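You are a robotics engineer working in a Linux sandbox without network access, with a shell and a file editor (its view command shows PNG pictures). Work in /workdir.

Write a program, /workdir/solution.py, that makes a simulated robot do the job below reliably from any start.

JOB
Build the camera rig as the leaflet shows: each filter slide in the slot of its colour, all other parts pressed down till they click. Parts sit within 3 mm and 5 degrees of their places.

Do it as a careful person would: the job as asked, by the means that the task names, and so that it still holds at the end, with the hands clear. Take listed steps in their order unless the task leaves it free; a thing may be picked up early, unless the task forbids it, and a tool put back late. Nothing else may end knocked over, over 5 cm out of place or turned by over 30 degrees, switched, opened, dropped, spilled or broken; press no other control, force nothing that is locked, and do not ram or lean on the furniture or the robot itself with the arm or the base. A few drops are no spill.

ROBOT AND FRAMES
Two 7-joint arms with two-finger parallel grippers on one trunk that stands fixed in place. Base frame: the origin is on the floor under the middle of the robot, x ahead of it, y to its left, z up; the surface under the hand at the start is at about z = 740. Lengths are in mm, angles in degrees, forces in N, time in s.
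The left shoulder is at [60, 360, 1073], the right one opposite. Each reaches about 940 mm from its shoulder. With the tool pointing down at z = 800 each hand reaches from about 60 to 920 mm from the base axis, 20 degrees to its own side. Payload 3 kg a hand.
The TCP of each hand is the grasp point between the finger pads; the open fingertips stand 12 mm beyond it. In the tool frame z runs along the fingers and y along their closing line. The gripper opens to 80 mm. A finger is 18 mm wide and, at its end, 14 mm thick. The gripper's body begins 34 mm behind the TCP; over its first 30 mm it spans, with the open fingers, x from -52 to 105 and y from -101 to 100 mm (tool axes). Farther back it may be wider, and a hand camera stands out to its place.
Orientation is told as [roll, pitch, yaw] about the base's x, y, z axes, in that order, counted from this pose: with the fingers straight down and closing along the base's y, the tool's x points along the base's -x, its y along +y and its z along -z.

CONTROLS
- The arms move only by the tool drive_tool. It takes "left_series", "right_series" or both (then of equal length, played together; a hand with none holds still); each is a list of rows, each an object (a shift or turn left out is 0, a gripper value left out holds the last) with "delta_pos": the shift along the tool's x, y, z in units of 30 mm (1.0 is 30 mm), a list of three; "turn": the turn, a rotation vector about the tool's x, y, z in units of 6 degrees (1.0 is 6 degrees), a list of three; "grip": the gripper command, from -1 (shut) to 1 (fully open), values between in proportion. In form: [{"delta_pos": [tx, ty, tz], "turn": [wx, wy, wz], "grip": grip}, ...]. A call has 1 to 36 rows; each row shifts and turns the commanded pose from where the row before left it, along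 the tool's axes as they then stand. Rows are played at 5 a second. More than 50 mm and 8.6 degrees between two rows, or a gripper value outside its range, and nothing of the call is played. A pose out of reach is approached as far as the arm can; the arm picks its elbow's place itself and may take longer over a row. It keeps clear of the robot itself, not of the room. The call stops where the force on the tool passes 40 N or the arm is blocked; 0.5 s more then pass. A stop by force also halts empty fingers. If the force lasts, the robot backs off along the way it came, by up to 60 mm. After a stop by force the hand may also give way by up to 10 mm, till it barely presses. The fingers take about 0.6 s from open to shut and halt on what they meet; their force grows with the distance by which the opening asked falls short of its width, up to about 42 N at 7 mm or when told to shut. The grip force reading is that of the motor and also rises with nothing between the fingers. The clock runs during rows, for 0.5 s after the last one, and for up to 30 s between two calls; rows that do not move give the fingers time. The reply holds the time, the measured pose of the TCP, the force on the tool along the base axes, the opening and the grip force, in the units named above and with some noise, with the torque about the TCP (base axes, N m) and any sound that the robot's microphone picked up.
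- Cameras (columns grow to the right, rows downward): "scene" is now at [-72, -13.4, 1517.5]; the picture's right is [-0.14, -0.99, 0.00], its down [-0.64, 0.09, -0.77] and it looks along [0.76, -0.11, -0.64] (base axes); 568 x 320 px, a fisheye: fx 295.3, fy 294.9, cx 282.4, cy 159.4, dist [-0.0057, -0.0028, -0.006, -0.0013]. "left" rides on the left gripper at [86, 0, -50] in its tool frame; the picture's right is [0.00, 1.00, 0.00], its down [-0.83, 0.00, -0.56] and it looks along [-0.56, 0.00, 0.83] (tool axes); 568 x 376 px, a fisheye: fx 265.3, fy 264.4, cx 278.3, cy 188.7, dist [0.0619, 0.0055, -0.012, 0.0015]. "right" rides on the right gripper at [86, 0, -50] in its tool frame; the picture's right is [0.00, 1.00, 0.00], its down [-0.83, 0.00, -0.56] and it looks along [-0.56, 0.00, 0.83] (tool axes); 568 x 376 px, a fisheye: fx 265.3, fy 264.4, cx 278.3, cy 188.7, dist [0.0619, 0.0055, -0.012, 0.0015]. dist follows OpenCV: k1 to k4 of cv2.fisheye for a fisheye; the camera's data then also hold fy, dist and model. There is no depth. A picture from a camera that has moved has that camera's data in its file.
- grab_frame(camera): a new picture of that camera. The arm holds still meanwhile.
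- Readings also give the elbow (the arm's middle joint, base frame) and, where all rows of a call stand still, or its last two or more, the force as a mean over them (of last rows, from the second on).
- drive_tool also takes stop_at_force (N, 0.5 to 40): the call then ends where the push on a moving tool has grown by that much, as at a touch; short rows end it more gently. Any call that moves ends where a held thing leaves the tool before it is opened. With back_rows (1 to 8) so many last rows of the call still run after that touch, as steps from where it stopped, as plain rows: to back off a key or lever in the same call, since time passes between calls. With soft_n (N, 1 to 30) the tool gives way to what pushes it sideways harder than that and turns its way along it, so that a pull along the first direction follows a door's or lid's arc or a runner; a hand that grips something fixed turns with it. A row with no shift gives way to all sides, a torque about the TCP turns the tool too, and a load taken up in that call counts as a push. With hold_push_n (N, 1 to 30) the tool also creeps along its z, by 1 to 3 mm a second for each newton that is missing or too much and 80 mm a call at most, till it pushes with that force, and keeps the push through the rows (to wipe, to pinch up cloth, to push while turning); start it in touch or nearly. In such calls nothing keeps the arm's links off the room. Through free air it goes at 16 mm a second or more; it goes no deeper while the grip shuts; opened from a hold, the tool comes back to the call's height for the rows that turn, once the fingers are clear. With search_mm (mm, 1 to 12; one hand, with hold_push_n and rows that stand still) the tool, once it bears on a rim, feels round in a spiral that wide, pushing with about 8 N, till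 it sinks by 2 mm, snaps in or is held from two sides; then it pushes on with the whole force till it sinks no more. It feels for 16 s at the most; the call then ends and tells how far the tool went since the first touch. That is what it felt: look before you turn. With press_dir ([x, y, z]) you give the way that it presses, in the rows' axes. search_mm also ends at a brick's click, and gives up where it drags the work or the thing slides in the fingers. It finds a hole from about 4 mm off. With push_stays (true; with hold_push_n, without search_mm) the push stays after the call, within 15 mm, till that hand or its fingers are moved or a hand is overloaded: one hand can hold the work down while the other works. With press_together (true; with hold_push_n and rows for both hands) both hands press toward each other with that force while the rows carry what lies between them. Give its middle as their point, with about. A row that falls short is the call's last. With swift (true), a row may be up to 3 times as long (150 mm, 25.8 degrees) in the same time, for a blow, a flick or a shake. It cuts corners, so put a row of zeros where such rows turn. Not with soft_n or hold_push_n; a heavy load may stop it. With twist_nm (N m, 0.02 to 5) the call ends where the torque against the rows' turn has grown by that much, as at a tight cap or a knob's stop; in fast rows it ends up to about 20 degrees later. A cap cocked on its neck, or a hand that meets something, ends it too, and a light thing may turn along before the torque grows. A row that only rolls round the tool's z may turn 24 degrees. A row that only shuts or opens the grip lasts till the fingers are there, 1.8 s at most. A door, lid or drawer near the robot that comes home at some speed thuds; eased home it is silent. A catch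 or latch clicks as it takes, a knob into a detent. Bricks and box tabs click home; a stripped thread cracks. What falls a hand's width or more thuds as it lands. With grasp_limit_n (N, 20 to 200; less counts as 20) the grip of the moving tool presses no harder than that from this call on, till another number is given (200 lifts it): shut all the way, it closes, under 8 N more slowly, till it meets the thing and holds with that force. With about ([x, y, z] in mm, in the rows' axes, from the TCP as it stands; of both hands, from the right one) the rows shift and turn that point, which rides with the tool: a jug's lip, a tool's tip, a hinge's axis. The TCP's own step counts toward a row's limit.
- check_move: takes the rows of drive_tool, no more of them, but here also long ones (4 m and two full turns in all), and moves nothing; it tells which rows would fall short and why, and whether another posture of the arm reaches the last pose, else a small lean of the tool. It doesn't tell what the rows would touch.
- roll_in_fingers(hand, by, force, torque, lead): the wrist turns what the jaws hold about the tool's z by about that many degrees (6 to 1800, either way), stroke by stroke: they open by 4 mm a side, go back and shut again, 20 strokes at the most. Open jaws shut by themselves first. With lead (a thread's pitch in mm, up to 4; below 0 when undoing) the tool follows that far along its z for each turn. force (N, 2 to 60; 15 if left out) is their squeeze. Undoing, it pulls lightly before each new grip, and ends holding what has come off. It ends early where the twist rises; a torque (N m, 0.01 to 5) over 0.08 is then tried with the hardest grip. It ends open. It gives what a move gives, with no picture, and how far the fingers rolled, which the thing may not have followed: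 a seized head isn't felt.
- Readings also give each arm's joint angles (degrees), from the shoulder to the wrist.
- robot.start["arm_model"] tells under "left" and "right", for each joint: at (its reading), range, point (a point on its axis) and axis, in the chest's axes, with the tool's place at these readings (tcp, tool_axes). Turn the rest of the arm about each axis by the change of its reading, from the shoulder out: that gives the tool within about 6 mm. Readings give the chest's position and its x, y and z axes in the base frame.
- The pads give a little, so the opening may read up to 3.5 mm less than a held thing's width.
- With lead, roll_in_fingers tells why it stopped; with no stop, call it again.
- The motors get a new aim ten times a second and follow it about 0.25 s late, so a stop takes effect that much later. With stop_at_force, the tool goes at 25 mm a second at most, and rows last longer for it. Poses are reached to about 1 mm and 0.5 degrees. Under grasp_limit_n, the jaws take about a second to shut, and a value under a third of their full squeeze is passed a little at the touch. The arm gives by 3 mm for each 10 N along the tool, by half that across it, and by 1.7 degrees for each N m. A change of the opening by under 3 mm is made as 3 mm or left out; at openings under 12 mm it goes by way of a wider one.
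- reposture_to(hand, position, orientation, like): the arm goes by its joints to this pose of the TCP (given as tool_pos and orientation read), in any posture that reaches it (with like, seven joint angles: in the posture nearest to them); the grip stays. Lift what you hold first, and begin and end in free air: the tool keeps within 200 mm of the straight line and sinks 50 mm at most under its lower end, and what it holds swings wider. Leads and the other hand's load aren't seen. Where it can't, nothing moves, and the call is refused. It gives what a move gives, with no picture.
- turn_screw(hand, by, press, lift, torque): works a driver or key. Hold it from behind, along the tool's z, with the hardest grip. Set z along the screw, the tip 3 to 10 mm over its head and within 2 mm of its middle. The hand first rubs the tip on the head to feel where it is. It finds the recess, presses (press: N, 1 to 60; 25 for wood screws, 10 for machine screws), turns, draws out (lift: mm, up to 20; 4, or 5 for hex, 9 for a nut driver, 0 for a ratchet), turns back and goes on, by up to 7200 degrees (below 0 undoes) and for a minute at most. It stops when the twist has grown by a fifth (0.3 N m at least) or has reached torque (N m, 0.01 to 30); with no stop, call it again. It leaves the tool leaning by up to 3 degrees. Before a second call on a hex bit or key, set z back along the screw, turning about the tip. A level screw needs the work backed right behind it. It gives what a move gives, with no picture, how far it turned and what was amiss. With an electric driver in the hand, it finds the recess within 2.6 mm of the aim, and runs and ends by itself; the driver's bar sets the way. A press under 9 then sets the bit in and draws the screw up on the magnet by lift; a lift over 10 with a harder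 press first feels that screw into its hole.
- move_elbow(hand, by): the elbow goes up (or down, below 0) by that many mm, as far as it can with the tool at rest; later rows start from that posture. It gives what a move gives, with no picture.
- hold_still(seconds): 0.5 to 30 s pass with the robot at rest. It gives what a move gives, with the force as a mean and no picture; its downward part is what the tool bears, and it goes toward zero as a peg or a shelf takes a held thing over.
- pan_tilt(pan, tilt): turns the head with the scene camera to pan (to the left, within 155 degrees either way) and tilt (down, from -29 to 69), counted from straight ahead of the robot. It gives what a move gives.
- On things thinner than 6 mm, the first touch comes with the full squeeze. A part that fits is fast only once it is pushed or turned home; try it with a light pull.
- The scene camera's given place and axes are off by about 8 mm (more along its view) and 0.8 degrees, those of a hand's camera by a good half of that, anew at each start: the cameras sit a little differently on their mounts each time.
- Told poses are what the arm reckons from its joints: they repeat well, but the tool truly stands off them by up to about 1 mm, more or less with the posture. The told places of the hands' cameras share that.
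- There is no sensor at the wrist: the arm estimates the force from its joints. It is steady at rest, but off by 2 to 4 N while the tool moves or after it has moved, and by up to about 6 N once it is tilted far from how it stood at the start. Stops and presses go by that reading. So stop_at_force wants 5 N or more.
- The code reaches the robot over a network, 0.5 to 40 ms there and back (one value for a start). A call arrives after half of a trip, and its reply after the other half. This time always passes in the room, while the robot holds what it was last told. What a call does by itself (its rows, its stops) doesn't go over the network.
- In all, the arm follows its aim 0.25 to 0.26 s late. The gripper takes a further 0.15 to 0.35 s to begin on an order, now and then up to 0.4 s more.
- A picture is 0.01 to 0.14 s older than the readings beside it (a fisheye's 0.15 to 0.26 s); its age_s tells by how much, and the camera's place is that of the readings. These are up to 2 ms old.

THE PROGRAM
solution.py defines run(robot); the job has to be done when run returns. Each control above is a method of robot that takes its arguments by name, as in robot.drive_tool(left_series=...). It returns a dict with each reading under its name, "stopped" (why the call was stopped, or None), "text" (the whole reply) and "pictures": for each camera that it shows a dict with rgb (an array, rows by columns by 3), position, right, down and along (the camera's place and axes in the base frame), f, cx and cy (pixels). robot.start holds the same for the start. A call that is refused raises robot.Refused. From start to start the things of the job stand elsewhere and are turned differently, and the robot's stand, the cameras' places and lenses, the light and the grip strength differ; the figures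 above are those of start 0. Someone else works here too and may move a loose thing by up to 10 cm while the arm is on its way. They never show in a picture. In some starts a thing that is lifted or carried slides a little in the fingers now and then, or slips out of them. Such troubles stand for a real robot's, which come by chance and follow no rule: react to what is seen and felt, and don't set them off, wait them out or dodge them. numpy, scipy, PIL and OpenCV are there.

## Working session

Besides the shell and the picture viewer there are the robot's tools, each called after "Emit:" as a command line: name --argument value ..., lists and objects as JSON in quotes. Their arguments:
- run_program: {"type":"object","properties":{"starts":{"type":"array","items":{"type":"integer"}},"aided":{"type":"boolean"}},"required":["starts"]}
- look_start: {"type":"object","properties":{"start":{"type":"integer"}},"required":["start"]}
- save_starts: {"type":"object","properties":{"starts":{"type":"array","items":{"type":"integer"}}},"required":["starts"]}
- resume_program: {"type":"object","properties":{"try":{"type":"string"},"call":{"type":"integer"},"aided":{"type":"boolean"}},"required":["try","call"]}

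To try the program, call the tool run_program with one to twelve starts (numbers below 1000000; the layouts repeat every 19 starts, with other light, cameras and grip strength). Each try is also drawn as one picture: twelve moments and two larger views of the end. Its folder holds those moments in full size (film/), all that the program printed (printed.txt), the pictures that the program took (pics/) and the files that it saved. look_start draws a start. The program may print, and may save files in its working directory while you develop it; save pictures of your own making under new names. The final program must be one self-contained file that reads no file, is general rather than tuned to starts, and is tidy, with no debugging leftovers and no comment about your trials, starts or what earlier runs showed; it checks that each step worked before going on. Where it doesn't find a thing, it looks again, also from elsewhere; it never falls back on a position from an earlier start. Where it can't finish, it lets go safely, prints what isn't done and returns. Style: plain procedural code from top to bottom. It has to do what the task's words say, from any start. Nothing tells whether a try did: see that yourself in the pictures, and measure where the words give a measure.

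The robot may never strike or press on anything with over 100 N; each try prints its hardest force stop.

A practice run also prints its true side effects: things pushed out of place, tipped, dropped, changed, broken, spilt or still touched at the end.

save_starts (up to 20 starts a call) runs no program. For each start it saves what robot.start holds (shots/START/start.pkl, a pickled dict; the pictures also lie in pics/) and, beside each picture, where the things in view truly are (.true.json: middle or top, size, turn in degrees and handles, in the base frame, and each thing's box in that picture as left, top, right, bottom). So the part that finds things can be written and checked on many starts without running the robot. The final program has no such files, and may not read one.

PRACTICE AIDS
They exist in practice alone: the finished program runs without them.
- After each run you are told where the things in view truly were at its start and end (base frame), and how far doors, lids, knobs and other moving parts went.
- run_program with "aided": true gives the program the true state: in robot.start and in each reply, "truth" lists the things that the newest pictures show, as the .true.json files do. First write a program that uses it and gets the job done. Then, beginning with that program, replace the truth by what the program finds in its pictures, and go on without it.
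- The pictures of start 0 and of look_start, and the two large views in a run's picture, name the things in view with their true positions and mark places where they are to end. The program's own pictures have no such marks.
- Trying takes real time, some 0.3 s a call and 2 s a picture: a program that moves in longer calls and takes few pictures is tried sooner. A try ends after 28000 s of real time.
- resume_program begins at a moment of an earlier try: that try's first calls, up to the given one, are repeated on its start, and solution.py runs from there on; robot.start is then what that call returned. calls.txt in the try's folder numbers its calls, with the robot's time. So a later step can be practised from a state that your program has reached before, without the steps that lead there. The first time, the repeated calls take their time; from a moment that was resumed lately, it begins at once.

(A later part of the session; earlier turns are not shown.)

```bash
cd /workdir; cat src/i_run.py; cat src/a_head.py; cat dev/mk.sh; cat dev/hook.py
```

```text
# ---------------------------------------------------------------- the job

def advance(part):
    """Takes the next step that brings a part nearer to its seat."""
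    if WORLD.stand_moved:
        locate(WORLD.stand)
        WORLD.stand_moved = False
    hand = holder_of(part)
    if hand:
        part.grasp.uses += 1
        held = Record(hand=hand, grasp=part.grasp, opening=part.grasp.openings[0], cost=0)
        plan = part.grasp.exact and part.grasp.uses <= 3 and route(part, [held])
        if not plan:
            disfavour(part, part.grasp.meant)
            put_down(part)
        elif plan.meeting:
            hand_over(part, plan)
        else:
            set_in(part, plan.next)
    else:
        locate(part)
        plan = part.misses < 2 and route(part, picks_in_turn(part))
        if plan:
            pick_up(part, plan.pick)
        else:
            fetch(part)


def bring_near(part):
    """Takes the next step that brings a part to where a hand gets at it when its turn comes."""
    if holder_of(part):
        put_down(part)
    else:
        locate(part)
        fetch(part)
    if not holder_of(part):
        locate(part)


def can_wait(part):
    """Whether a part may lie as it does: a hand gets at it when its turn comes, or none does now."""
    return not holder_of(part) and (part.frame is None or picks_in_turn(part) or not any(ways_to_fetch(part)))


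def persist(step, part, done, tries):
    """Repeats a step till the part's state is as wanted; tells whether it came to that."""
    for _ in range(tries):
        if done(part):
            return True
        try:
            step(part)
        except Setback as setback:
            print(f"{setback}; trying again")
    return done(part)


def free_hands():
    for part in filter(None, list(WORLD.held.values())):
        persist(put_down, part, lambda part: not holder_of(part), 3)


def prepare(robot):
    WORLD.robot, WORLD.state, WORLD.table, WORLD.clicks, WORLD.stand_moved = robot, robot.start, 740.0, 0, False
    WORLD.held, WORLD.mounts = dict.fromkeys(HANDS), {hand: np.zeros(6) for hand in HANDS}
    WORLD.tones = dict.fromkeys(HANDS, 1.0)
    WORLD.stand, WORLD.leaflet, WORLD.holder, WORLD.parts = make_things()
    WORLD.things = [WORLD.stand, WORLD.leaflet, WORLD.holder, *WORLD.parts]


def build():
    survey()
    for index, part in enumerate(WORLD.parts):
        for later in WORLD.parts[index + 1:]:
            persist(bring_near, later, can_wait, 5)
            free_hands()
        if not persist(advance, part, lambda part: part.built, 30):
            return


def run(robot):
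    prepare(robot)
    try:
        build()
    except Setback as setback:
        print(setback)
    free_hands()
    for hand in HANDS:
        try:
            park(hand)
        except Setback as setback:
            print(setback)
    left = [part.name for part in WORLD.parts if not part.built]
    print("Not built in: " + ", ".join(left) if left else "The rig is built.")
"""Builds the camera rig of the leaflet with two arms.

Every thing is a small solid model that is found in the hand cameras' pictures and fitted to
their edges. A part is picked up, passed to the other hand where it has to be turned, measured
in the fingers, set into its socket and pressed home. Lengths are in mm, angles in degrees.
"""
import functools
import itertools
from types import SimpleNamespace as Record

import cv2
import numpy as np
from numpy.lib.stride_tricks import sliding_window_view
from scipy.linalg import block_diag
from scipy.spatial import ConvexHull, cKDTree
from scipy.spatial.transform import Rotation

X, Y, Z = np.eye(3)
HANDS = ("left", "right")
OTHER = {"left": "right", "right": "left"}
RANDOM = np.random.default_rng(0)
WORLD = Record()


class Setback(Exception):
    """A step did not work; the hands are clear and the step may be tried again."""


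class NoWay(Setback):
    """An arm cannot get to a posture."""


def altered(record, **changes):
    return Record(**{**vars(record), **changes})


# ---------------------------------------------------------------- poses

def unit(v):
    v = np.asarray(v, float)
    return v / np.maximum(np.linalg.norm(v, axis=-1, keepdims=True), 1e-9)


def turn(vector):
    """Rotation matrix of a rotation vector."""
    return Rotation.from_rotvec(vector, degrees=True).as_matrix()


def turn_of(rotation):
    return Rotation.from_matrix(rotation).as_rotvec(degrees=True)


def pose(position=(0, 0, 0), rotation=np.eye(3)):
    position, rotation = np.asarray(position, float), np.asarray(rotation, float)
    out = np.zeros(np.broadcast_shapes(position.shape[:-1], rotation.shape[:-2]) + (4, 4))
    out[..., :3, :3], out[..., :3, 3], out[..., 3, 3] = rotation, position, 1
    return out


def inverse(frame):
    return np.linalg.inv(frame)


def carry(frame, points):
    """Points given in a frame, told in that frame's parent."""
    moved = points @ np.swapaxes(frame[..., :3, :3], -1, -2)
    return moved + (frame[:3, 3] if frame.ndim == 2 else frame[..., None, :3, 3])


def raised(frame, height):
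    return pose(Z * height) @ frame


def backed(tool, distance):
    """A tool's pose drawn back along its fingers."""
    return tool @ pose(-Z * distance)


def nudge(frame, step, pivot):
    """The frame shifted by step[:3] and turned by step[3:] about the pivot."""
    return pose(pivot + step[:3], turn(step[3:])) @ pose(-pivot) @ frame


def middle_of(thing):
    return carry(thing.frame, thing.model.middle)


def apart(a, b, point=np.zeros(3)):
    """Distance at a point and angle between two poses of one thing."""
    return (np.linalg.norm(carry(a, point) - carry(b, point)),
            np.linalg.norm(turn_of(a[:3, :3].T @ b[:3, :3])))
cd /workdir; cat src/*.py dev/common.py dev/hook.py $@ > solution.py; python3 -m py_compile solution.py


# ---- development hooks
import pickle, time, sys, traceback
np.set_printoptions(precision=1,suppress=True,linewidth=200)
WASHELD=set(); IMS=[]; TRUTH={}; NCALL=[0]; VIEWS=[]
def _note(r):
    for t in r.get('truth') or []:
        o=TRUTH.get(t['name']); TRUTH[t['name']]=t
        mine=[NAMES[p.name] for p in WORLD.held.values() if p]
        if o and 'yaw' in t and t['name'] not in mine and t['name'] not in WASHELD and (np.linalg.norm(np.subtract(o['centre'],t['centre']))>2.5 or abs(o['yaw']-t['yaw'])%358>2):
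            print('   #%d MOVED'%NCALL[0],t['name'],o['centre'],o['yaw'],o['tilt'],'->',t['centre'],t['yaw'],t['tilt'])
        if t['name'] not in mine: WASHELD.discard(t['name'])
_call=call
def call(method,**a):
    NCALL[0]+=1
    if NCALL[0]>1500: raise RuntimeError('too many calls')
    WASHELD.update(NAMES[p.name] for p in WORLD.held.values() if p)
    try: r=_call(method,**a); s=WORLD.state
    except WORLD.robot.Refused as e:
        print('   #%d REFUSED'%NCALL[0],e,a['hand'],joints_of(a['hand']),'->',np.array(a['like']),'other',joints_of(OTHER[a['hand']])); raise
    except Setback:
        print('   #%d t%.0f LOST in %s'%(NCALL[0],WORLD.state['clock'],method),[tool_of(h)[:3,3] for h in HANDS],[l for l in WORLD.state['text'].split('\n') if 'heard' in l]); raise
    if method=='reposture_to' and np.abs(joints_of(a['hand'])-a['like']).max()>8: print('   #%d POSTURE'%NCALL[0],joints_of(a['hand']),np.array(a['like']))
    opts={k:v for k,v in a.items() if not k.endswith('series') and k not in('position','orientation','like','hand','press_dir')}
    hand=a.get('hand') or ('left' if 'left_series' in a else 'right')
    rows=a.get(hand+'_series',[{}])
    snd=[l for l in s['text'].split('\n') if not l.startswith(('left_','right_','clock','chest','head','truth')) and 'joints allow' not in l]
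    if opts or r or 'grip' in rows[0] or 'heard' in s['text'] or (len(rows)==3 and rows[1:]==[{},{}] and 'turn' not in rows[0]):
        print('   #%d t%.0f %s %s %s %s pos %s F %s T %s w %.1f g %.0f | %s'%(NCALL[0],s['clock'],hand,method,opts,'grip' if 'grip' in rows[0] else '',np.array(s[hand+'_tool_pos']),np.array(s[hand+'_contact_force']),np.array(s[hand+'_torque'])*100,s[hand+'_grip_width'],s[hand+'_grasp_force'],' '.join(snd).split('; the commanded')[0][:260]))
    return r
def look(hand):
    NCALL[0]+=1
    r=WORLD.robot.grab_frame(camera=hand); _note(r)
    v=view_of(r['pictures'][hand],hand); v.n=NCALL[0]
    return v
def _err(t,f=None):
    f=t.frame if f is None else f
    if f is None or NAMES[t.name] not in TRUTH: return ''
    tr=TRUTH[NAMES[t.name]]
    return 'err %s tilt %s'%(carry(f,t.model.middle if t.name!='stand' else np.array([0,0,24.5]))-tr['centre'],tr['tilt'])
_fit=fit; LAST=[]
def fit(*a,**k):
    LAST.append(_fit(*a,**k)); return LAST[-1]
def _snap(view,things,text):
    im=overlay(view,things,1).copy(); cv2.putText(im,'%d %s'%(view.n,text),(5,368),0,0.6,(255,255,0),2)
    IMS[:]=[i for i in IMS if i[0]!=view.n]+[(view.n,im)]
_track=track
def track(thing,views,*a):
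    f0=thing.frame; LAST.clear(); r=_track(thing,views,*a); f=thing.frame
    W='W'+'+'.join('%.0f'%visible_edges(thing.model,f,v,others(thing)).weight.sum() for v in views)
    print('   #%d track %s %s %s d %s %s %s'%(views[-1].n,''.join(v.hand[0] for v in views),thing.name,'/'.join('%.2f'%s for _,s in LAST)+' '+W,carry(f,thing.model.middle)-carry(f0,thing.model.middle),turn_of(f[:3,:3]@f0[:3,:3].T),_err(thing,f)))
    for v in views: _snap(v,[thing],thing.name)
    return r
_calibrate=calibrate
def calibrate(things,views,*a):
    m=dict(WORLD.mounts); _calibrate(things,views,*a)
    print('   calib',*[t.name+' '+_err(t) for t in things],*[WORLD.mounts[h]-m[h] for h in HANDS])
    if len(things)>1:
        for v in views: _snap(v,things,'both')
_likeness=likeness; LK=[]
def likeness(thing,frames,*a):
    r=_likeness(thing,frames,*a)
    if len(a)==1: LK.append(r[0].item()+LAST[-1][1])
    return r
_press=press
def press(hand,part,home,slack):
    r=_press(hand,part,home,slack); print('   press',part.name,r,'height %.1f'%(tool_of(hand)[2,3]-home[2,3])); return r
_sits=sits
def sits(part,views):
    r=_sits(part,views); print('off',part.name,r,inverse(WORLD.stand.frame)@part.frame[:,3]); return r
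_find=find
def find(thing,views,places,*a):
    LK.clear(); r=_find(thing,views,places,*a); WORLD.scores=sorted(LK,reverse=True)
    if r and thing.fallen:
        for v in views[-2:]: _snap(v,[thing],'fallen '+thing.name)
    print('   #%d find %s %s %s %d places %s %s'%(NCALL[0],thing.name,r,'/'.join('%.2f'%x for x in WORLD.scores[:3]),len(places),middle_of(thing) if r else '',_err(thing) if r else '')); return r
_route=route
def route(part,picks):
    r=_route(part,picks)
    d=lambda h:'%s %s o%d c%.1f'%(h.hand,h.grasp.tool[:3,3].round(),h.opening,h.cost)
    print('   route',part.name,len(picks),*(['cost %.1f'%r.cost,d(r.pick),'->',d(r.next),'tilt %.0f'%np.degrees(np.arccos(-r.next.grasp.tool[2,2].clip(-1,1)))] if r else ['NONE'])); return r
def _named(f):
    def g(part,*a):
        print('   #%d t%.0f >> %s %s'%(NCALL[0],WORLD.state['clock'],f.__name__,part.name)); return f(part,*a)
    return g
for _n in 'pick_up put_down draw_near fetch hand_over set_in locate'.split(): globals()[_n]=_named(globals()[_n])
_run=run
import builtins
_LOG=open('log.txt','w')
def print(*a,**k):
    builtins.print(*a,file=_LOG,flush=True)
    if not str(a[0]).startswith('   '): builtins.print(*a)
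def run(robot):
    try: _run(robot)
    except BaseException: print(traceback.format_exc()[-900:])
    print('clock',WORLD.state['clock'],'calls',NCALL[0],'cpu',time.process_time())
    for k in range(0,len(IMS),12): sheet([i for _,i in IMS[k:k+12]],3,'sheet%d.jpg'%(k//12))
```

```bash
cd /workdir; cat src/d_arms.py; cat src/g_planning.py
```

```text
# ---------------------------------------------------------------- the arms

SHOULDERS = {"left": np.array([60, 360, 1073.0]), "right": np.array([60, -360, 1073.0])}
SIGNS = {"left": np.array([-1, 1, -1, 1, -1, 1, -1.0]), "right": np.ones(7)}
LOWEST = np.array([-164, -99, -164, 22, -164, -33, -209.0])
HIGHEST = np.array([164, 99, 164, 174, 164, 179, 119.0])
UPPER_ARM, FOREARM, WRIST = np.array([82.5, 0, 316]), np.array([-82.5, 0, 384]), np.array([-88, 0, 207.0])
DOWNWARD = np.diag([-1.0, 1, -1])
LENS = np.array([86.0, 0, -50])

# Balls (x, y, z, radius) that cover the upper arm, the elbow, the forearm, the wrist and the hand.
BALLS = [np.array(balls, float) for balls in (
    [(0, 0, 130, 75), (20, 0, 230, 70)],
    [(0, -50, 0, 62), (0, 50, 0, 62), (-82, 0, 90, 65)],
    [(0, 0, -210, 62), (0, -45, -150, 58), (0, 45, -150, 58), (0, -70, -75, 48), (0, 70, -75, 48),
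     (0, -75, 0, 55), (0, 0, 0, 58), (0, 75, 0, 55)],
    [(-88, 0, -30, 55), (-88, 0, 30, 52)],
    [(0, -65, -140, 42), (0, 65, -130, 42), (0, 0, -135, 50), (0, -72, -72, 48), (0, -24, -72, 44),
     (0, 24, -72, 44), (0, 72, -72, 48), (94, 0, -68, 30), (-40, 0, -65, 28), (55, 0, -88, 18),
     (0, -46, -12, 26), (0, 46, -12, 26), (0, -16, -10, 24), (0, 16, -10, 24)])]
RADII = np.vstack(BALLS)[:, 3]
ARM_BALLS = len(RADII) - len(BALLS[-1])


def about(axis, angles):
    """Rotation matrices about a unit axis by an array of angles in radians."""
    cross = np.cross(np.eye(3), axis)
    angles = np.asarray(angles)[..., None, None]
    return np.eye(3) + np.sin(angles) * cross + (1 - np.cos(angles)) * (cross @ cross)


def links(hand, joints):
    """Poses of the upper arm, the elbow, the forearm, the wrist and the tool."""
    a = np.moveaxis(np.radians(joints * SIGNS[hand]), -1, 0)
    upper = pose(SHOULDERS[hand], about(Z, a[0]) @ about(Y, a[1]) @ about(Z, a[2]))
    elbow = upper @ pose(UPPER_ARM, about(Y, a[3]))
    forearm = elbow @ pose(FOREARM, about(Z, a[4]))
    wrist = forearm @ pose(rotation=about(Y, a[5]))
    return upper, elbow, forearm, wrist, wrist @ pose(WRIST, about(Z, a[6]))


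def balls_of(hand, joints):
    return np.concatenate([carry(frame, balls[:, :3]) for frame, balls in zip(links(hand, joints), BALLS)], -2)


def arm_of(hand, joints=None):
    """Centre and radius of each ball of an arm, as it stands or in all the given postures."""
    centres = balls_of(hand, joints_of(hand) if joints is None else joints)
    return np.c_[centres.reshape(-1, 3), np.resize(RADII, centres.size // 3)]


def postures(hand, tool):
    """Joint angles that put the tool at a pose: all branches, for a sweep of the last joint."""
    last = np.radians(np.arange(LOWEST[6] + 8, HIGHEST[6] - 7, 3.0)) * SIGNS[hand][6]
    wrist = tool[:3, :3] @ about(Z, -last)
    reach = tool[:3, 3] - wrist @ WRIST - SHOULDERS[hand]
    cosine = (((reach ** 2).sum(1) - UPPER_ARM @ UPPER_ARM - FOREARM @ FOREARM)
              / (2 * np.linalg.norm(UPPER_ARM) * np.linalg.norm(FOREARM)))
    found = []
    with np.errstate(invalid="ignore"):
        bend = np.arccos(cosine) + np.arctan2(*UPPER_ARM[::2]) - np.arctan2(*FOREARM[::2])
        inner, outer = about(Y, -bend) @ UPPER_ARM + FOREARM, np.einsum("nij,ni->nj", wrist, reach)
        for side in (1, -1):
            nod = side * np.arccos(inner[:, 2] / np.hypot(*outer.T[::2])) - np.arctan2(*outer.T[::2])
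            nod = (nod + 2) % (2 * np.pi) - 2
            turned = np.einsum("nij,nj->ni", about(Y, nod), outer)
            twist = np.angle((inner[:, 0] + 1j * inner[:, 1]) * (turned[:, 0] - 1j * turned[:, 1]))
            upper = wrist @ about(Y, -nod) @ about(Z, -twist) @ about(Y, -bend)
            for lean in (1, -1):
                found.append(np.c_[np.arctan2(lean * upper[:, 1, 2], lean * upper[:, 0, 2]),
                                   lean * np.arccos(upper[:, 2, 2]),
                                   np.arctan2(lean * upper[:, 2, 1], -lean * upper[:, 2, 0]), bend, twist, nod, last])
    joints = np.degrees(np.vstack(found)) * SIGNS[hand]
    return joints[((joints > LOWEST + 7) & (joints < HIGHEST - 7)).all(1)]


def strain(hand, joints):
    """How awkward postures are: near a joint's end, or with the elbow low, far back or inward."""
    ends = np.maximum(1 - np.minimum(joints - LOWEST, HIGHEST - joints) / 35, 0)
    elbow = links(hand, joints)[1][..., :3, 3] - SHOULDERS[hand]
    inward = -elbow[..., 1] * np.sign(SHOULDERS[hand][1])
    return (3 * (ends ** 2).sum(-1) + ((330 - elbow[..., 2]) / 250) ** 2 + (joints[..., 0] / 120) ** 2
            + (np.maximum(inward - 130, 0) / 100) ** 2 + (np.minimum(elbow[..., 0], 0) / 100) ** 2)


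def tool_of(hand):
    rotation = Rotation.from_euler("xyz", WORLD.state[hand + "_orientation"], degrees=True)
    return pose(WORLD.state[hand + "_tool_pos"], rotation.as_matrix() @ DOWNWARD)


def joints_of(hand):
    return np.array(WORLD.state[hand + "_joint angles"], float)


def width_of(hand):
    return WORLD.state[hand + "_grip_width"]


def bearing_of(hand, point):
    """The direction in which a point lies from a shoulder."""
    return np.degrees(np.arctan2(*(point - SHOULDERS[hand])[1::-1]))


def lowered(model, frame):
    """A pose moved straight down till the model touches the table."""
    return raised(frame, WORLD.table - carry(frame, model.corners)[:, 2].min())


def others(*left_out):
    """Model and pose of each thing whose place is known."""
    return [(thing.model, thing.frame) for thing in WORLD.things
            if thing.frame is not None and all(thing is not one for one in left_out)]


def skin_of(scene):
    return cKDTree(np.vstack([[-1000 * Z]] + [carry(frame, model.skin) for model, frame in scene]))


def obstacles(*left_out):
    """Points on the skin of those things."""
    return skin_of(others(*left_out))


def obstacles_in_turn(part):
    """The obstacles as they stand when this part's turn has come."""
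    return skin_of(others(part, *part.earlier)
                   + [(one.model, WORLD.stand.frame @ one.seat) for one in part.earlier if not one.built])


def arm_room(centres, radii, things, other_arm=None):
    """Least distance of each set of balls from the things and from the other arm's balls."""
    room = things.query(centres, distance_upper_bound=200)[0]
    if other_arm is not None:
        room = np.minimum(room, (np.linalg.norm(centres[..., None, :] - other_arm[:, :3], axis=-1)
                                 - other_arm[:, 3]).min(-1))
    return (room - radii).min(-1)


def hand_room(tool, opening, things):
    """Least distance of the gripper from the things and the table."""
    gripper = gripper_of(round(opening))
    near = things.data[things.query_ball_point(carry(tool, -Z * 70), 190)]
    return min(gap(gripper, carry(inverse(tool), near)).min(initial=50),
               carry(tool, gripper.corners)[:, 2].min() - WORLD.table + 1.2)


def stance(hand, track, things, other_arm=None):
    """Cost and postures of the easiest way to follow a short track of tool poses, or None."""
    chain, cost = [], 0
    for tool in track:
        joints = postures(hand, tool)
        if not len(joints):
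            return None
        if chain:
            change = np.abs(chain[-1][:, None] - joints).max(2)
            joints, cost = joints[change.argmin(1)], cost + np.maximum(change.min(1) - 22, 0) / 6
        chain.append(joints)
    chain = np.stack(chain, 1)
    cost = cost + strain(hand, chain).max(1) + np.abs(chain[:, 0] - joints_of(hand)).max(1) / 250
    best = np.argsort(cost)[:12]
    centres = balls_of(hand, chain[best])[..., :ARM_BALLS, :]
    room = np.minimum(arm_room(centres, RADII[:ARM_BALLS], things, other_arm),
                      (centres[..., 2] - RADII[:ARM_BALLS]).min(-1) - WORLD.table).min(1)
    cost = np.where(room > 15, cost[best] + np.maximum(45 - room, 0) / 20, np.inf)
    return Record(cost=cost.min(), joints=chain[best[cost.argmin()]]) if cost.min() < 9 else None


def free_way(hand, goal, first_trial):
    """Postures through which an arm and its load come to the goal posture clear of everything."""
    start, part = joints_of(hand), WORLD.held[hand]
    things, other_arm = obstacles(part), arm_of(OTHER[hand])
    load = np.zeros((0, 3))
    if part:
        skin = part.model.skin
        load = carry(inverse(part.grasp.tool), skin[np.unique(np.round(skin / 25), axis=0, return_index=True)[1]])
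    radii = np.r_[RADII, np.full(len(load), 12)]

    def room(joints):
        """Room from things and from the table; and for a load, from where it would be lost if it fell."""
        loaded = carry(links(hand, joints)[-1], load)
        centres = np.concatenate([balls_of(hand, joints), loaded], -2)
        columns = [arm_room(centres, radii, things, other_arm), (centres[..., 2] - radii).min(-1) - WORLD.table - 70]
        if part:
            middle = loaded.mean(1)
            columns += [inland(middle) - 70, WORLD.table + 350 - middle[:, 2],
                        770 - np.linalg.norm(middle[:, :2] - SHOULDERS[hand][:2], axis=1)]
        return np.stack(columns, 1)

    at_start, at_goal = np.minimum(room(np.array([start, goal])) - 4, 35)
    share = np.linspace(0, 1, 49)[:, None]
    needed = np.minimum(np.minimum(at_start + 80 * share, at_goal + 80 * (1 - share)), 35)
    for trial in range(first_trial, 400):
        detour = RANDOM.normal(size=7) * np.array([15, 15, 15, 20, 20, 20, 8]) * min(trial / 40, 2)
        knots = [0, 1] if trial == 0 else [0, 0.5, 1] if trial % 2 else [0, 0.17, 0.83, 1]
        way = np.array([start + (goal - start) * knot + detour * (0 < knot < 1) for knot in knots])
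        way[1:-1] = np.clip(way[1:-1], LOWEST + 10, HIGHEST - 10)
        waived = np.array([0, 0, 0.3, 0.6, 0.6])[:needed.shape[1]] * max(trial - 80, 0)
        if (room(np.stack([np.interp(share[:, 0], knots, angles) for angles in way.T], 1)) >= needed - waived).all():
            return [joints for a, b in zip(way, way[1:])
                    for joints in np.linspace(a, b, int(np.abs(b - a).max() / 55) + 2)[1:]]
    raise NoWay(f"the {hand} arm finds no free way")


def call(method, **arguments):
    """One call to the robot; notes readings, clicks and where held parts are, and tells why it was stopped."""
    WORLD.state = getattr(WORLD.robot, method)(**arguments)
    WORLD.clicks += any(line.startswith("heard") and ("snap" in line or "click" in line)
                        for line in WORLD.state["text"].splitlines())
    for hand, part in WORLD.held.items():
        if part and (width_of(hand) < 0.5 or "left the tool" in (WORLD.state["stopped"] or "")):
            WORLD.held[hand], part.last = None, lowered(part.model, part.frame)
            part.frame, part.fallen = None, True
            raise Setback(f"the {part.name} has left the fingers")
        if part:
            part.frame = tool_of(hand) @ inverse(part.grasp.tool)
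    return WORLD.state["stopped"]


def travel(hand, goal):
    """Goes through free air to a posture; by a wider way if the robot refuses one."""
    for first_trial in (0, 20, 40, 60):
        if np.abs(goal - joints_of(hand)).max() < 4:
            return
        try:
            for joints in free_way(hand, goal, first_trial):
                tool = links(hand, joints)[-1]
                angles = Rotation.from_matrix(tool[:3, :3] @ DOWNWARD).as_euler("xyz", degrees=True)
                if call("reposture_to", hand=hand, position=tool[:3, 3].tolist(), orientation=angles.tolist(),
                        like=joints.tolist()):
                    raise Setback(f"the {hand} arm was stopped on its way")
            return
        except WORLD.robot.Refused:
            continue
    raise NoWay(f"the {hand} arm is refused its way")


def drive(hand, target, pace=25, pause=0, **options):
    """Goes straight to a pose, by pace a row, and waits there for some rows; tells why it was stopped."""
    start = tool_of(hand)
    shift, twist = target[:3, 3] - start[:3, 3], turn_of(start[:3, :3].T @ target[:3, :3])
    count = min(int(max(np.linalg.norm(shift) / pace, np.linalg.norm(twist) / 5)) + 1, 30)
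    rows = [{"delta_pos": (shift @ start[:3, :3] @ turn(twist * i / count) / count / 30).tolist(),
             "turn": (twist / count / 6).tolist()} for i in range(count)]
    return call("drive_tool", **{hand + "_series": rows + [{}] * pause}, **options)


def shift(hand, step):
    """Shifts the commanded pose a little and waits; gives the force on the tool."""
    row = {"delta_pos": (step @ tool_of(hand)[:3, :3] / 30).tolist()}
    call("drive_tool", **{hand + "_series": [row, {}, {}]})
    return np.array(WORLD.state[hand + "_contact_force"])


def set_grip(hand, opening):
    call("drive_tool", **{hand + "_series": [{"grip": float(opening / 40 - 1)}, {}, {}]})


def park(hand):
    """Takes an arm out of the way, high up on its own side."""
    tool = pose([430, SHOULDERS[hand][1] * 1.3, WORLD.table + 380], DOWNWARD)
    if apart(tool_of(hand), tool)[0] > 30:
        joints = postures(hand, tool)
        travel(hand, joints[(strain(hand, joints) + np.abs(joints - joints_of(hand)).max(1) / 250).argmin()])


# ---------------------------------------------------------------- planning

APPROACH = 90


def openings_for(part, tool, width):
    """The openings at which the gripper clears a part that is this wide between the fingers."""
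    skin = carry(inverse(tool), part.model.skin)
    return [opening for opening in (min(round(width) + 22, 80), min(round(width) + 11, 80))
            if gap(gripper_of(opening), skin).min() > 2.5]


def grasps_of(part):
    """All ways to hold a part: the tool's pose in the part's frame, and the openings that clear the part."""
    if part.grasps is None:
        part.grasps = []
        for site, flip in itertools.product(part.sites, (1, -1)):
            lever = np.linalg.norm(np.cross(part.heart - site.point, site.axis))
            for angle in range(-min(site.fan, 165), site.fan + 1, 15):
                along, across = turn(site.axis * angle) @ site.toward, site.axis * flip
                for back in (0, 3):
                    tool = pose(site.point - back * along, np.c_[np.cross(across, along), across, along])
                    skin = carry(inverse(tool), part.model.skin) + np.array([[3, 0, -2], [-3, 0, -2]])[:, None]
                    openings = openings_for(part, tool, site.width)
                    if openings and gap(gripper_of(round(site.width) + 4), skin).min() > 0.5:
                        part.grasps.append(Record(tool=tool, width=site.width, openings=openings, firm=site.firm,
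                                                  exact=True, cost=site.cost + (lever / 40) ** 2 + back / 6))
                        break
    return part.grasps


def skewed_grasps(part):
    """Grasps turned about the upright. They reach farther, but serve only to fetch a resting part nearer."""
    found = []
    for grasp, skew in itertools.product(grasps_of(part), (-36, -24, -12, 12, 24, 36)):
        tool = nudge(grasp.tool, np.r_[0, 0, 0, part.frame[2, :3] * skew], grasp.tool[:3, 3])
        openings = part.frame[2] @ tool[:, 2] < -0.45 and openings_for(part, tool, grasp.width + abs(skew) / 2)
        if openings:
            found.append(altered(grasp, tool=tool, openings=openings, exact=False,
                                 cost=grasp.cost + 1 + abs(skew) / 18))
    return found


def hold_at(hand, frame, grasp, things, lift):
    """How well a hand can hold a part at a pose, come and go along its fingers, and lift it; or None."""
    tool = frame @ grasp.tool
    if tool[2, 2] > -0.45:
        return None
    room, opening = max((min(hand_room(tool, opening, things), 9), opening) for opening in grasp.openings)
    in_hand = any(part and part.grasp is grasp for part in WORLD.held.values())
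    way = room > (0.3 if in_hand else 2.2) and stance(hand, [backed(tool, APPROACH), tool, raised(tool, lift)], things)
    if not way:
        return None
    cost = way.cost + grasp.cost + 4 * (1 + tool[2, 2]) + 3 / max(room - 1, 1) + 0.5 * (opening < grasp.width + 15)
    return Record(hand=hand, frame=frame, grasp=grasp, opening=opening, joints=way.joints, cost=cost)


def picks_of(part, grasps, things):
    """The holds in which a resting part can be taken; a grasp too deep for the table is made shallower."""
    found = []
    for grasp in grasps:
        tool = part.frame @ grasp.tool
        lowest = carry(tool, gripper_of(grasp.openings[-1]).corners)[:, 2].min() - WORLD.table
        lack = np.clip(1.4 - lowest, 0, 12)
        grasp = altered(grasp, tool=pose(lack * part.frame[2, :3]) @ grasp.tool, cost=grasp.cost + lack / 6)
        found += [hold_at(hand, part.frame, grasp, things, 60) for hand in HANDS]
    return sorted(filter(None, found), key=lambda hold: hold.cost)


def picks_in_turn(part):
    """The holds, good enough to carry a part, that are open when its turn has come."""
    return [pick for pick in picks_of(part, grasps_of(part), obstacles_in_turn(part)) if pick.cost < 7]


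def fingertips_on(part):
    """Ways to set the shut fingertips well inside the top of a part that lies low, told as grasps."""
    heart = carry(part.frame, part.heart)
    eye = heart + 5000 * Z
    rays = unit(level_grid(heart, 3.0, 15).reshape(-1, 3) - eye)
    tops = eye + rays * np.minimum(cast(part.model, part.frame, eye, rays)[0], 6000)[:, None]
    inside = cv2.distanceTransform(np.uint8(tops[:, 2] > tops[:, 2].max() - 3).reshape(31, 31), cv2.DIST_L2, 3)
    point = tops[(np.minimum(inside.ravel(), 4) - np.linalg.norm(tops - heart, axis=1) / 30).argmax()]
    rotations = [turn(Z * bearing) @ turn(-Y * lean) @ turn(Z * roll) @ DOWNWARD
                 for bearing in range(0, 360, 15) for lean in (2, 12, 25, 38) for roll in (0, 180)]
    tools = [pose(point, rotation) @ pose([9 * np.sign(rotation[2, 0]), 0, -12]) for rotation in rotations]
    return [Record(tool=inverse(part.frame) @ tool, width=0, openings=[0], exact=False, cost=1)
            for tool in tools if point[2] < WORLD.table + 60]


def outlying(point):
    """How far a point lies from the part of the table where the arms work easily."""
    return np.linalg.norm(point[:2] - np.clip(point[:2], (420, -360), (600, 360)))


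def effort(part, frame):
    """What it would cost to take a part up from a pose, counting how far out that lies."""
    picks = picks_of(altered(part, frame=frame), grasps_of(part), obstacles(part))
    return min([pick.cost for pick in picks] + [10]) + outlying(carry(frame, part.model.middle)) / 40


def hauls_of(part):
    """Holds, each with a pull, that draw a resting part over the table to a better place; the best first."""
    things, skin, pulls = obstacles(part), carry(part.frame, part.model.skin), []
    for bearing, length in itertools.product(range(0, 360, 15), (40, 70, 100, 140)):
        steps = np.linspace(0.15, 1, 6)[:, None] * length * (turn(Z * bearing) @ X)
        room = things.query(skin + steps[:, None])[0].min(1)
        if room.min() > min(6, things.query(skin)[0].min()) and inland(skin + steps[-1]).min() > 40:
            pulls.append((100 / room[-1] + outlying(middle_of(part) + steps[-1]) / 40 + RANDOM.uniform(0, 0.7), steps))
    holds = picks_of(part, grasps_of(part) + skewed_grasps(part) + fingertips_on(part), things)[:14]
    found, now = [], effort(part, part.frame)
    for cost, steps in sorted(pulls, key=lambda pull: pull[0]):
        for hold in sorted(holds, key=lambda hold: hold.cost + RANDOM.uniform(0, 1)):
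            tools = pose(steps) @ part.frame @ hold.grasp.tool
            if (all(hand_room(raised(tool, 6), hold.opening, things) > 5 for tool in tools)
                    and stance(hold.hand, tools[[0, 2, 5]], things)):
                gain = now - effort(part, pose(steps[-1]) @ part.frame)
                found.append(altered(hold, pull=steps[-1], gain=gain, cost=hold.cost + cost - gain))
                break
        if len(found) == 8:
            break
    return sorted(found, key=lambda haul: haul.cost)


def seats_of(part):
    """The poses in which a part is built in."""
    return [WORLD.stand.frame @ part.seat @ pose(rotation=turn(Z * half)) for half in (0, 180)[:1 + part.twin]]


def lift_of(part):
    """How high over its seat a part is clear of the whole rig."""
    return max([49] + [one.seat[2, 3] + one.model.corners[:, 2].max() for one in part.earlier]) - part.seat[2, 3] + 30


def between_hands(one, two):
    """Least distance between two grippers that hold one part."""
    return min(gap(gripper_of(a.opening), carry(inverse(a.grasp.tool) @ b.grasp.tool, gripper_of(b.opening).skin)).min()
               for a, b in ((one, two), (two, one)))


def crowding(one, two):
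    """The cost of two holds on one part being near to each other."""
    room = between_hands(one, two)
    return 12 / room if room >= 5 else np.inf


def free_spots(part, radius):
    """Points of the table before the robot, the emptiest and most central first."""
    spots = level_grid(np.array([560, 0, WORLD.table]), 40.0, 8).reshape(-1, 3)
    room = np.minimum(cKDTree(obstacles(part).data[:, :2]).query(spots[:, :2])[0], inland(spots) - 40)
    cost = np.maximum(radius - room, 0) / 25 + ((spots - [520, 0, WORLD.table]) ** 2).sum(1) / 220 ** 2
    return [(spots[i], room[i]) for i in np.argsort(cost)]


def meeting_of(part, give, take, things):
    """A pose in the air, low over a free spot, at which a part passes well from one hold to the other; or None."""
    inward = [unit([0.25, -np.sign(SHOULDERS[hold.hand][1]) * 0.7, -0.67]) for hold in (give, take)]
    facing = Rotation.align_vectors(np.vstack([inward, X * 0.01]), [give.grasp.tool[:3, 2], take.grasp.tool[:3, 2],
                                                                    X * 0.01])[0].as_matrix()
    spots, found = free_spots(part, 90)[:12], []
    for trial in range(60):
        spot, height = spots[RANDOM.integers(len(spots))][0], RANDOM.uniform(110, 200 + 2 * trial)
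        rotation = turn(RANDOM.normal(size=3) * [12, 30, 15] * min(trial / 10, 1.5)) @ facing
        frame = pose(spot + Z * height, rotation) @ pose(-part.model.middle)
        ways, other_arm = [], None
        for hold in (give, take):
            tool = frame @ hold.grasp.tool
            way = stance(hold.hand, [tool, backed(tool, APPROACH)], things, other_arm)
            if not way or hand_room(tool, 80, things) < 30:
                break
            ways.append(way)
            other_arm = arm_of(hold.hand, way.joints)
        if len(ways) == 2 and things.query(carry(frame, part.model.corners))[0].min() > 40:
            found.append(Record(frame=frame, give=ways[0].joints[0], take=ways[1].joints[1],
                                cost=ways[0].cost + ways[1].cost + height / 150))
        if len(found) == 8:
            break
    return min(found, key=lambda meeting: meeting.cost, default=None)


def passing(part, gives, takes, things, best=None):
    """The best way to pass a part from one of these holds to one of those, if it beats the best so far."""
    pairs = [(give.cost + take.cost + 5, give, take) for give in gives for take in takes if give.hand != take.hand]
    meetings = 0
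    for cost, give, take in sorted(pairs, key=lambda pair: pair[0]):
        if meetings > (8 if best else 30) or (best and cost > best.cost - 0.3):
            break
        cost += crowding(give, take)
        if cost < (best.cost if best else np.inf):
            meeting, meetings = meeting_of(part, give, take, things), meetings + 1
            cost += max(meeting.cost - 3, 0) if meeting else np.inf
        if cost < (best.cost if best else np.inf):
            best = Record(pick=give, next=take, meeting=meeting, cost=cost)
    return best


def route(part, picks):
    """The best way from one of these holds to the part's seat, or None.

    It leads there directly, or by way of the other hand, or else by way of the other hand and back.
    """
    if not picks:
        return None
    things, seats, lift = obstacles_in_turn(part), seats_of(part), lift_of(part)
    pairs = [(pick, hold_at(pick.hand, seat, pick.grasp, things, lift)) for pick in picks for seat in seats
             if pick.grasp.firm]
    best = min((Record(pick=pick, next=setting, meeting=None, cost=pick.cost + setting.cost)
                for pick, setting in pairs if setting), key=lambda plan: plan.cost, default=None)
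    settings = [hold_at(hand, seats[0], grasp, things, lift)
                for hand in HANDS for grasp in grasps_of(part) if grasp.firm]
    settings = sorted(filter(None, settings), key=lambda hold: hold.cost)
    best = passing(part, picks, settings, things, best)
    if best:
        return best
    relays = [Record(hand=hand, grasp=grasp, opening=grasp.openings[0])
              for hand in {OTHER[pick.hand] for pick in picks} for grasp in grasps_of(part)]
    for relay in relays:
        onward = [setting for setting in settings if setting.hand != relay.hand][:6]
        relay.cost = relay.grasp.cost + 5 + min((one.cost + crowding(relay, one) for one in onward), default=np.inf)
    return passing(part, picks[:8], [relay for relay in relays if relay.cost < 20], things)


def resting_place(part, hand):
    """The hold in which to put a held part on a free spot, so that it lies well for the rig; or None."""
    things, holds = obstacles(part), []
    rests = [(rest, 0) for rest in part.rests if carry(rest, part.heart)[2] < 40]
    for rotation in (part.frame[:3, :3], DOWNWARD @ part.grasp.tool[:3, :3].T):
        rest = lowered(part.model, pose(-rotation @ part.model.middle, rotation))
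        rests.append((raised(rest, -WORLD.table), 20))
    for (spot, room), (rest, cost), yaw in itertools.product(free_spots(part, 130)[:36:3], rests, range(0, 360, 30)):
        frame = pose(spot + 3 * Z, turn(Z * yaw)) @ rest
        tipping = np.degrees(np.arccos(min(frame[2, :3] @ part.frame[2, :3], 1)))
        if room > part.model.size + 10 and (part.grasp.exact or tipping < 20 or cost):
            hold = hold_at(hand, frame, part.grasp, things, 60)
            holds += [altered(hold, cost=hold.cost + cost + tipping / 30 + 150 / room)] if hold else []
    holds.sort(key=lambda hold: hold.cost + RANDOM.uniform(0, 1.5))
    for hold in holds[:12]:
        held_at, part.frame = part.frame, raised(hold.frame, -3)
        plan = route(part, picks_in_turn(part))
        part.frame, hold.cost = held_at, hold.cost + (plan.cost if plan else 15)
        if plan and plan.cost < 12 and hold.cost < 28:
            return hold
    return min(holds[:12], key=lambda hold: hold.cost, default=None)
```

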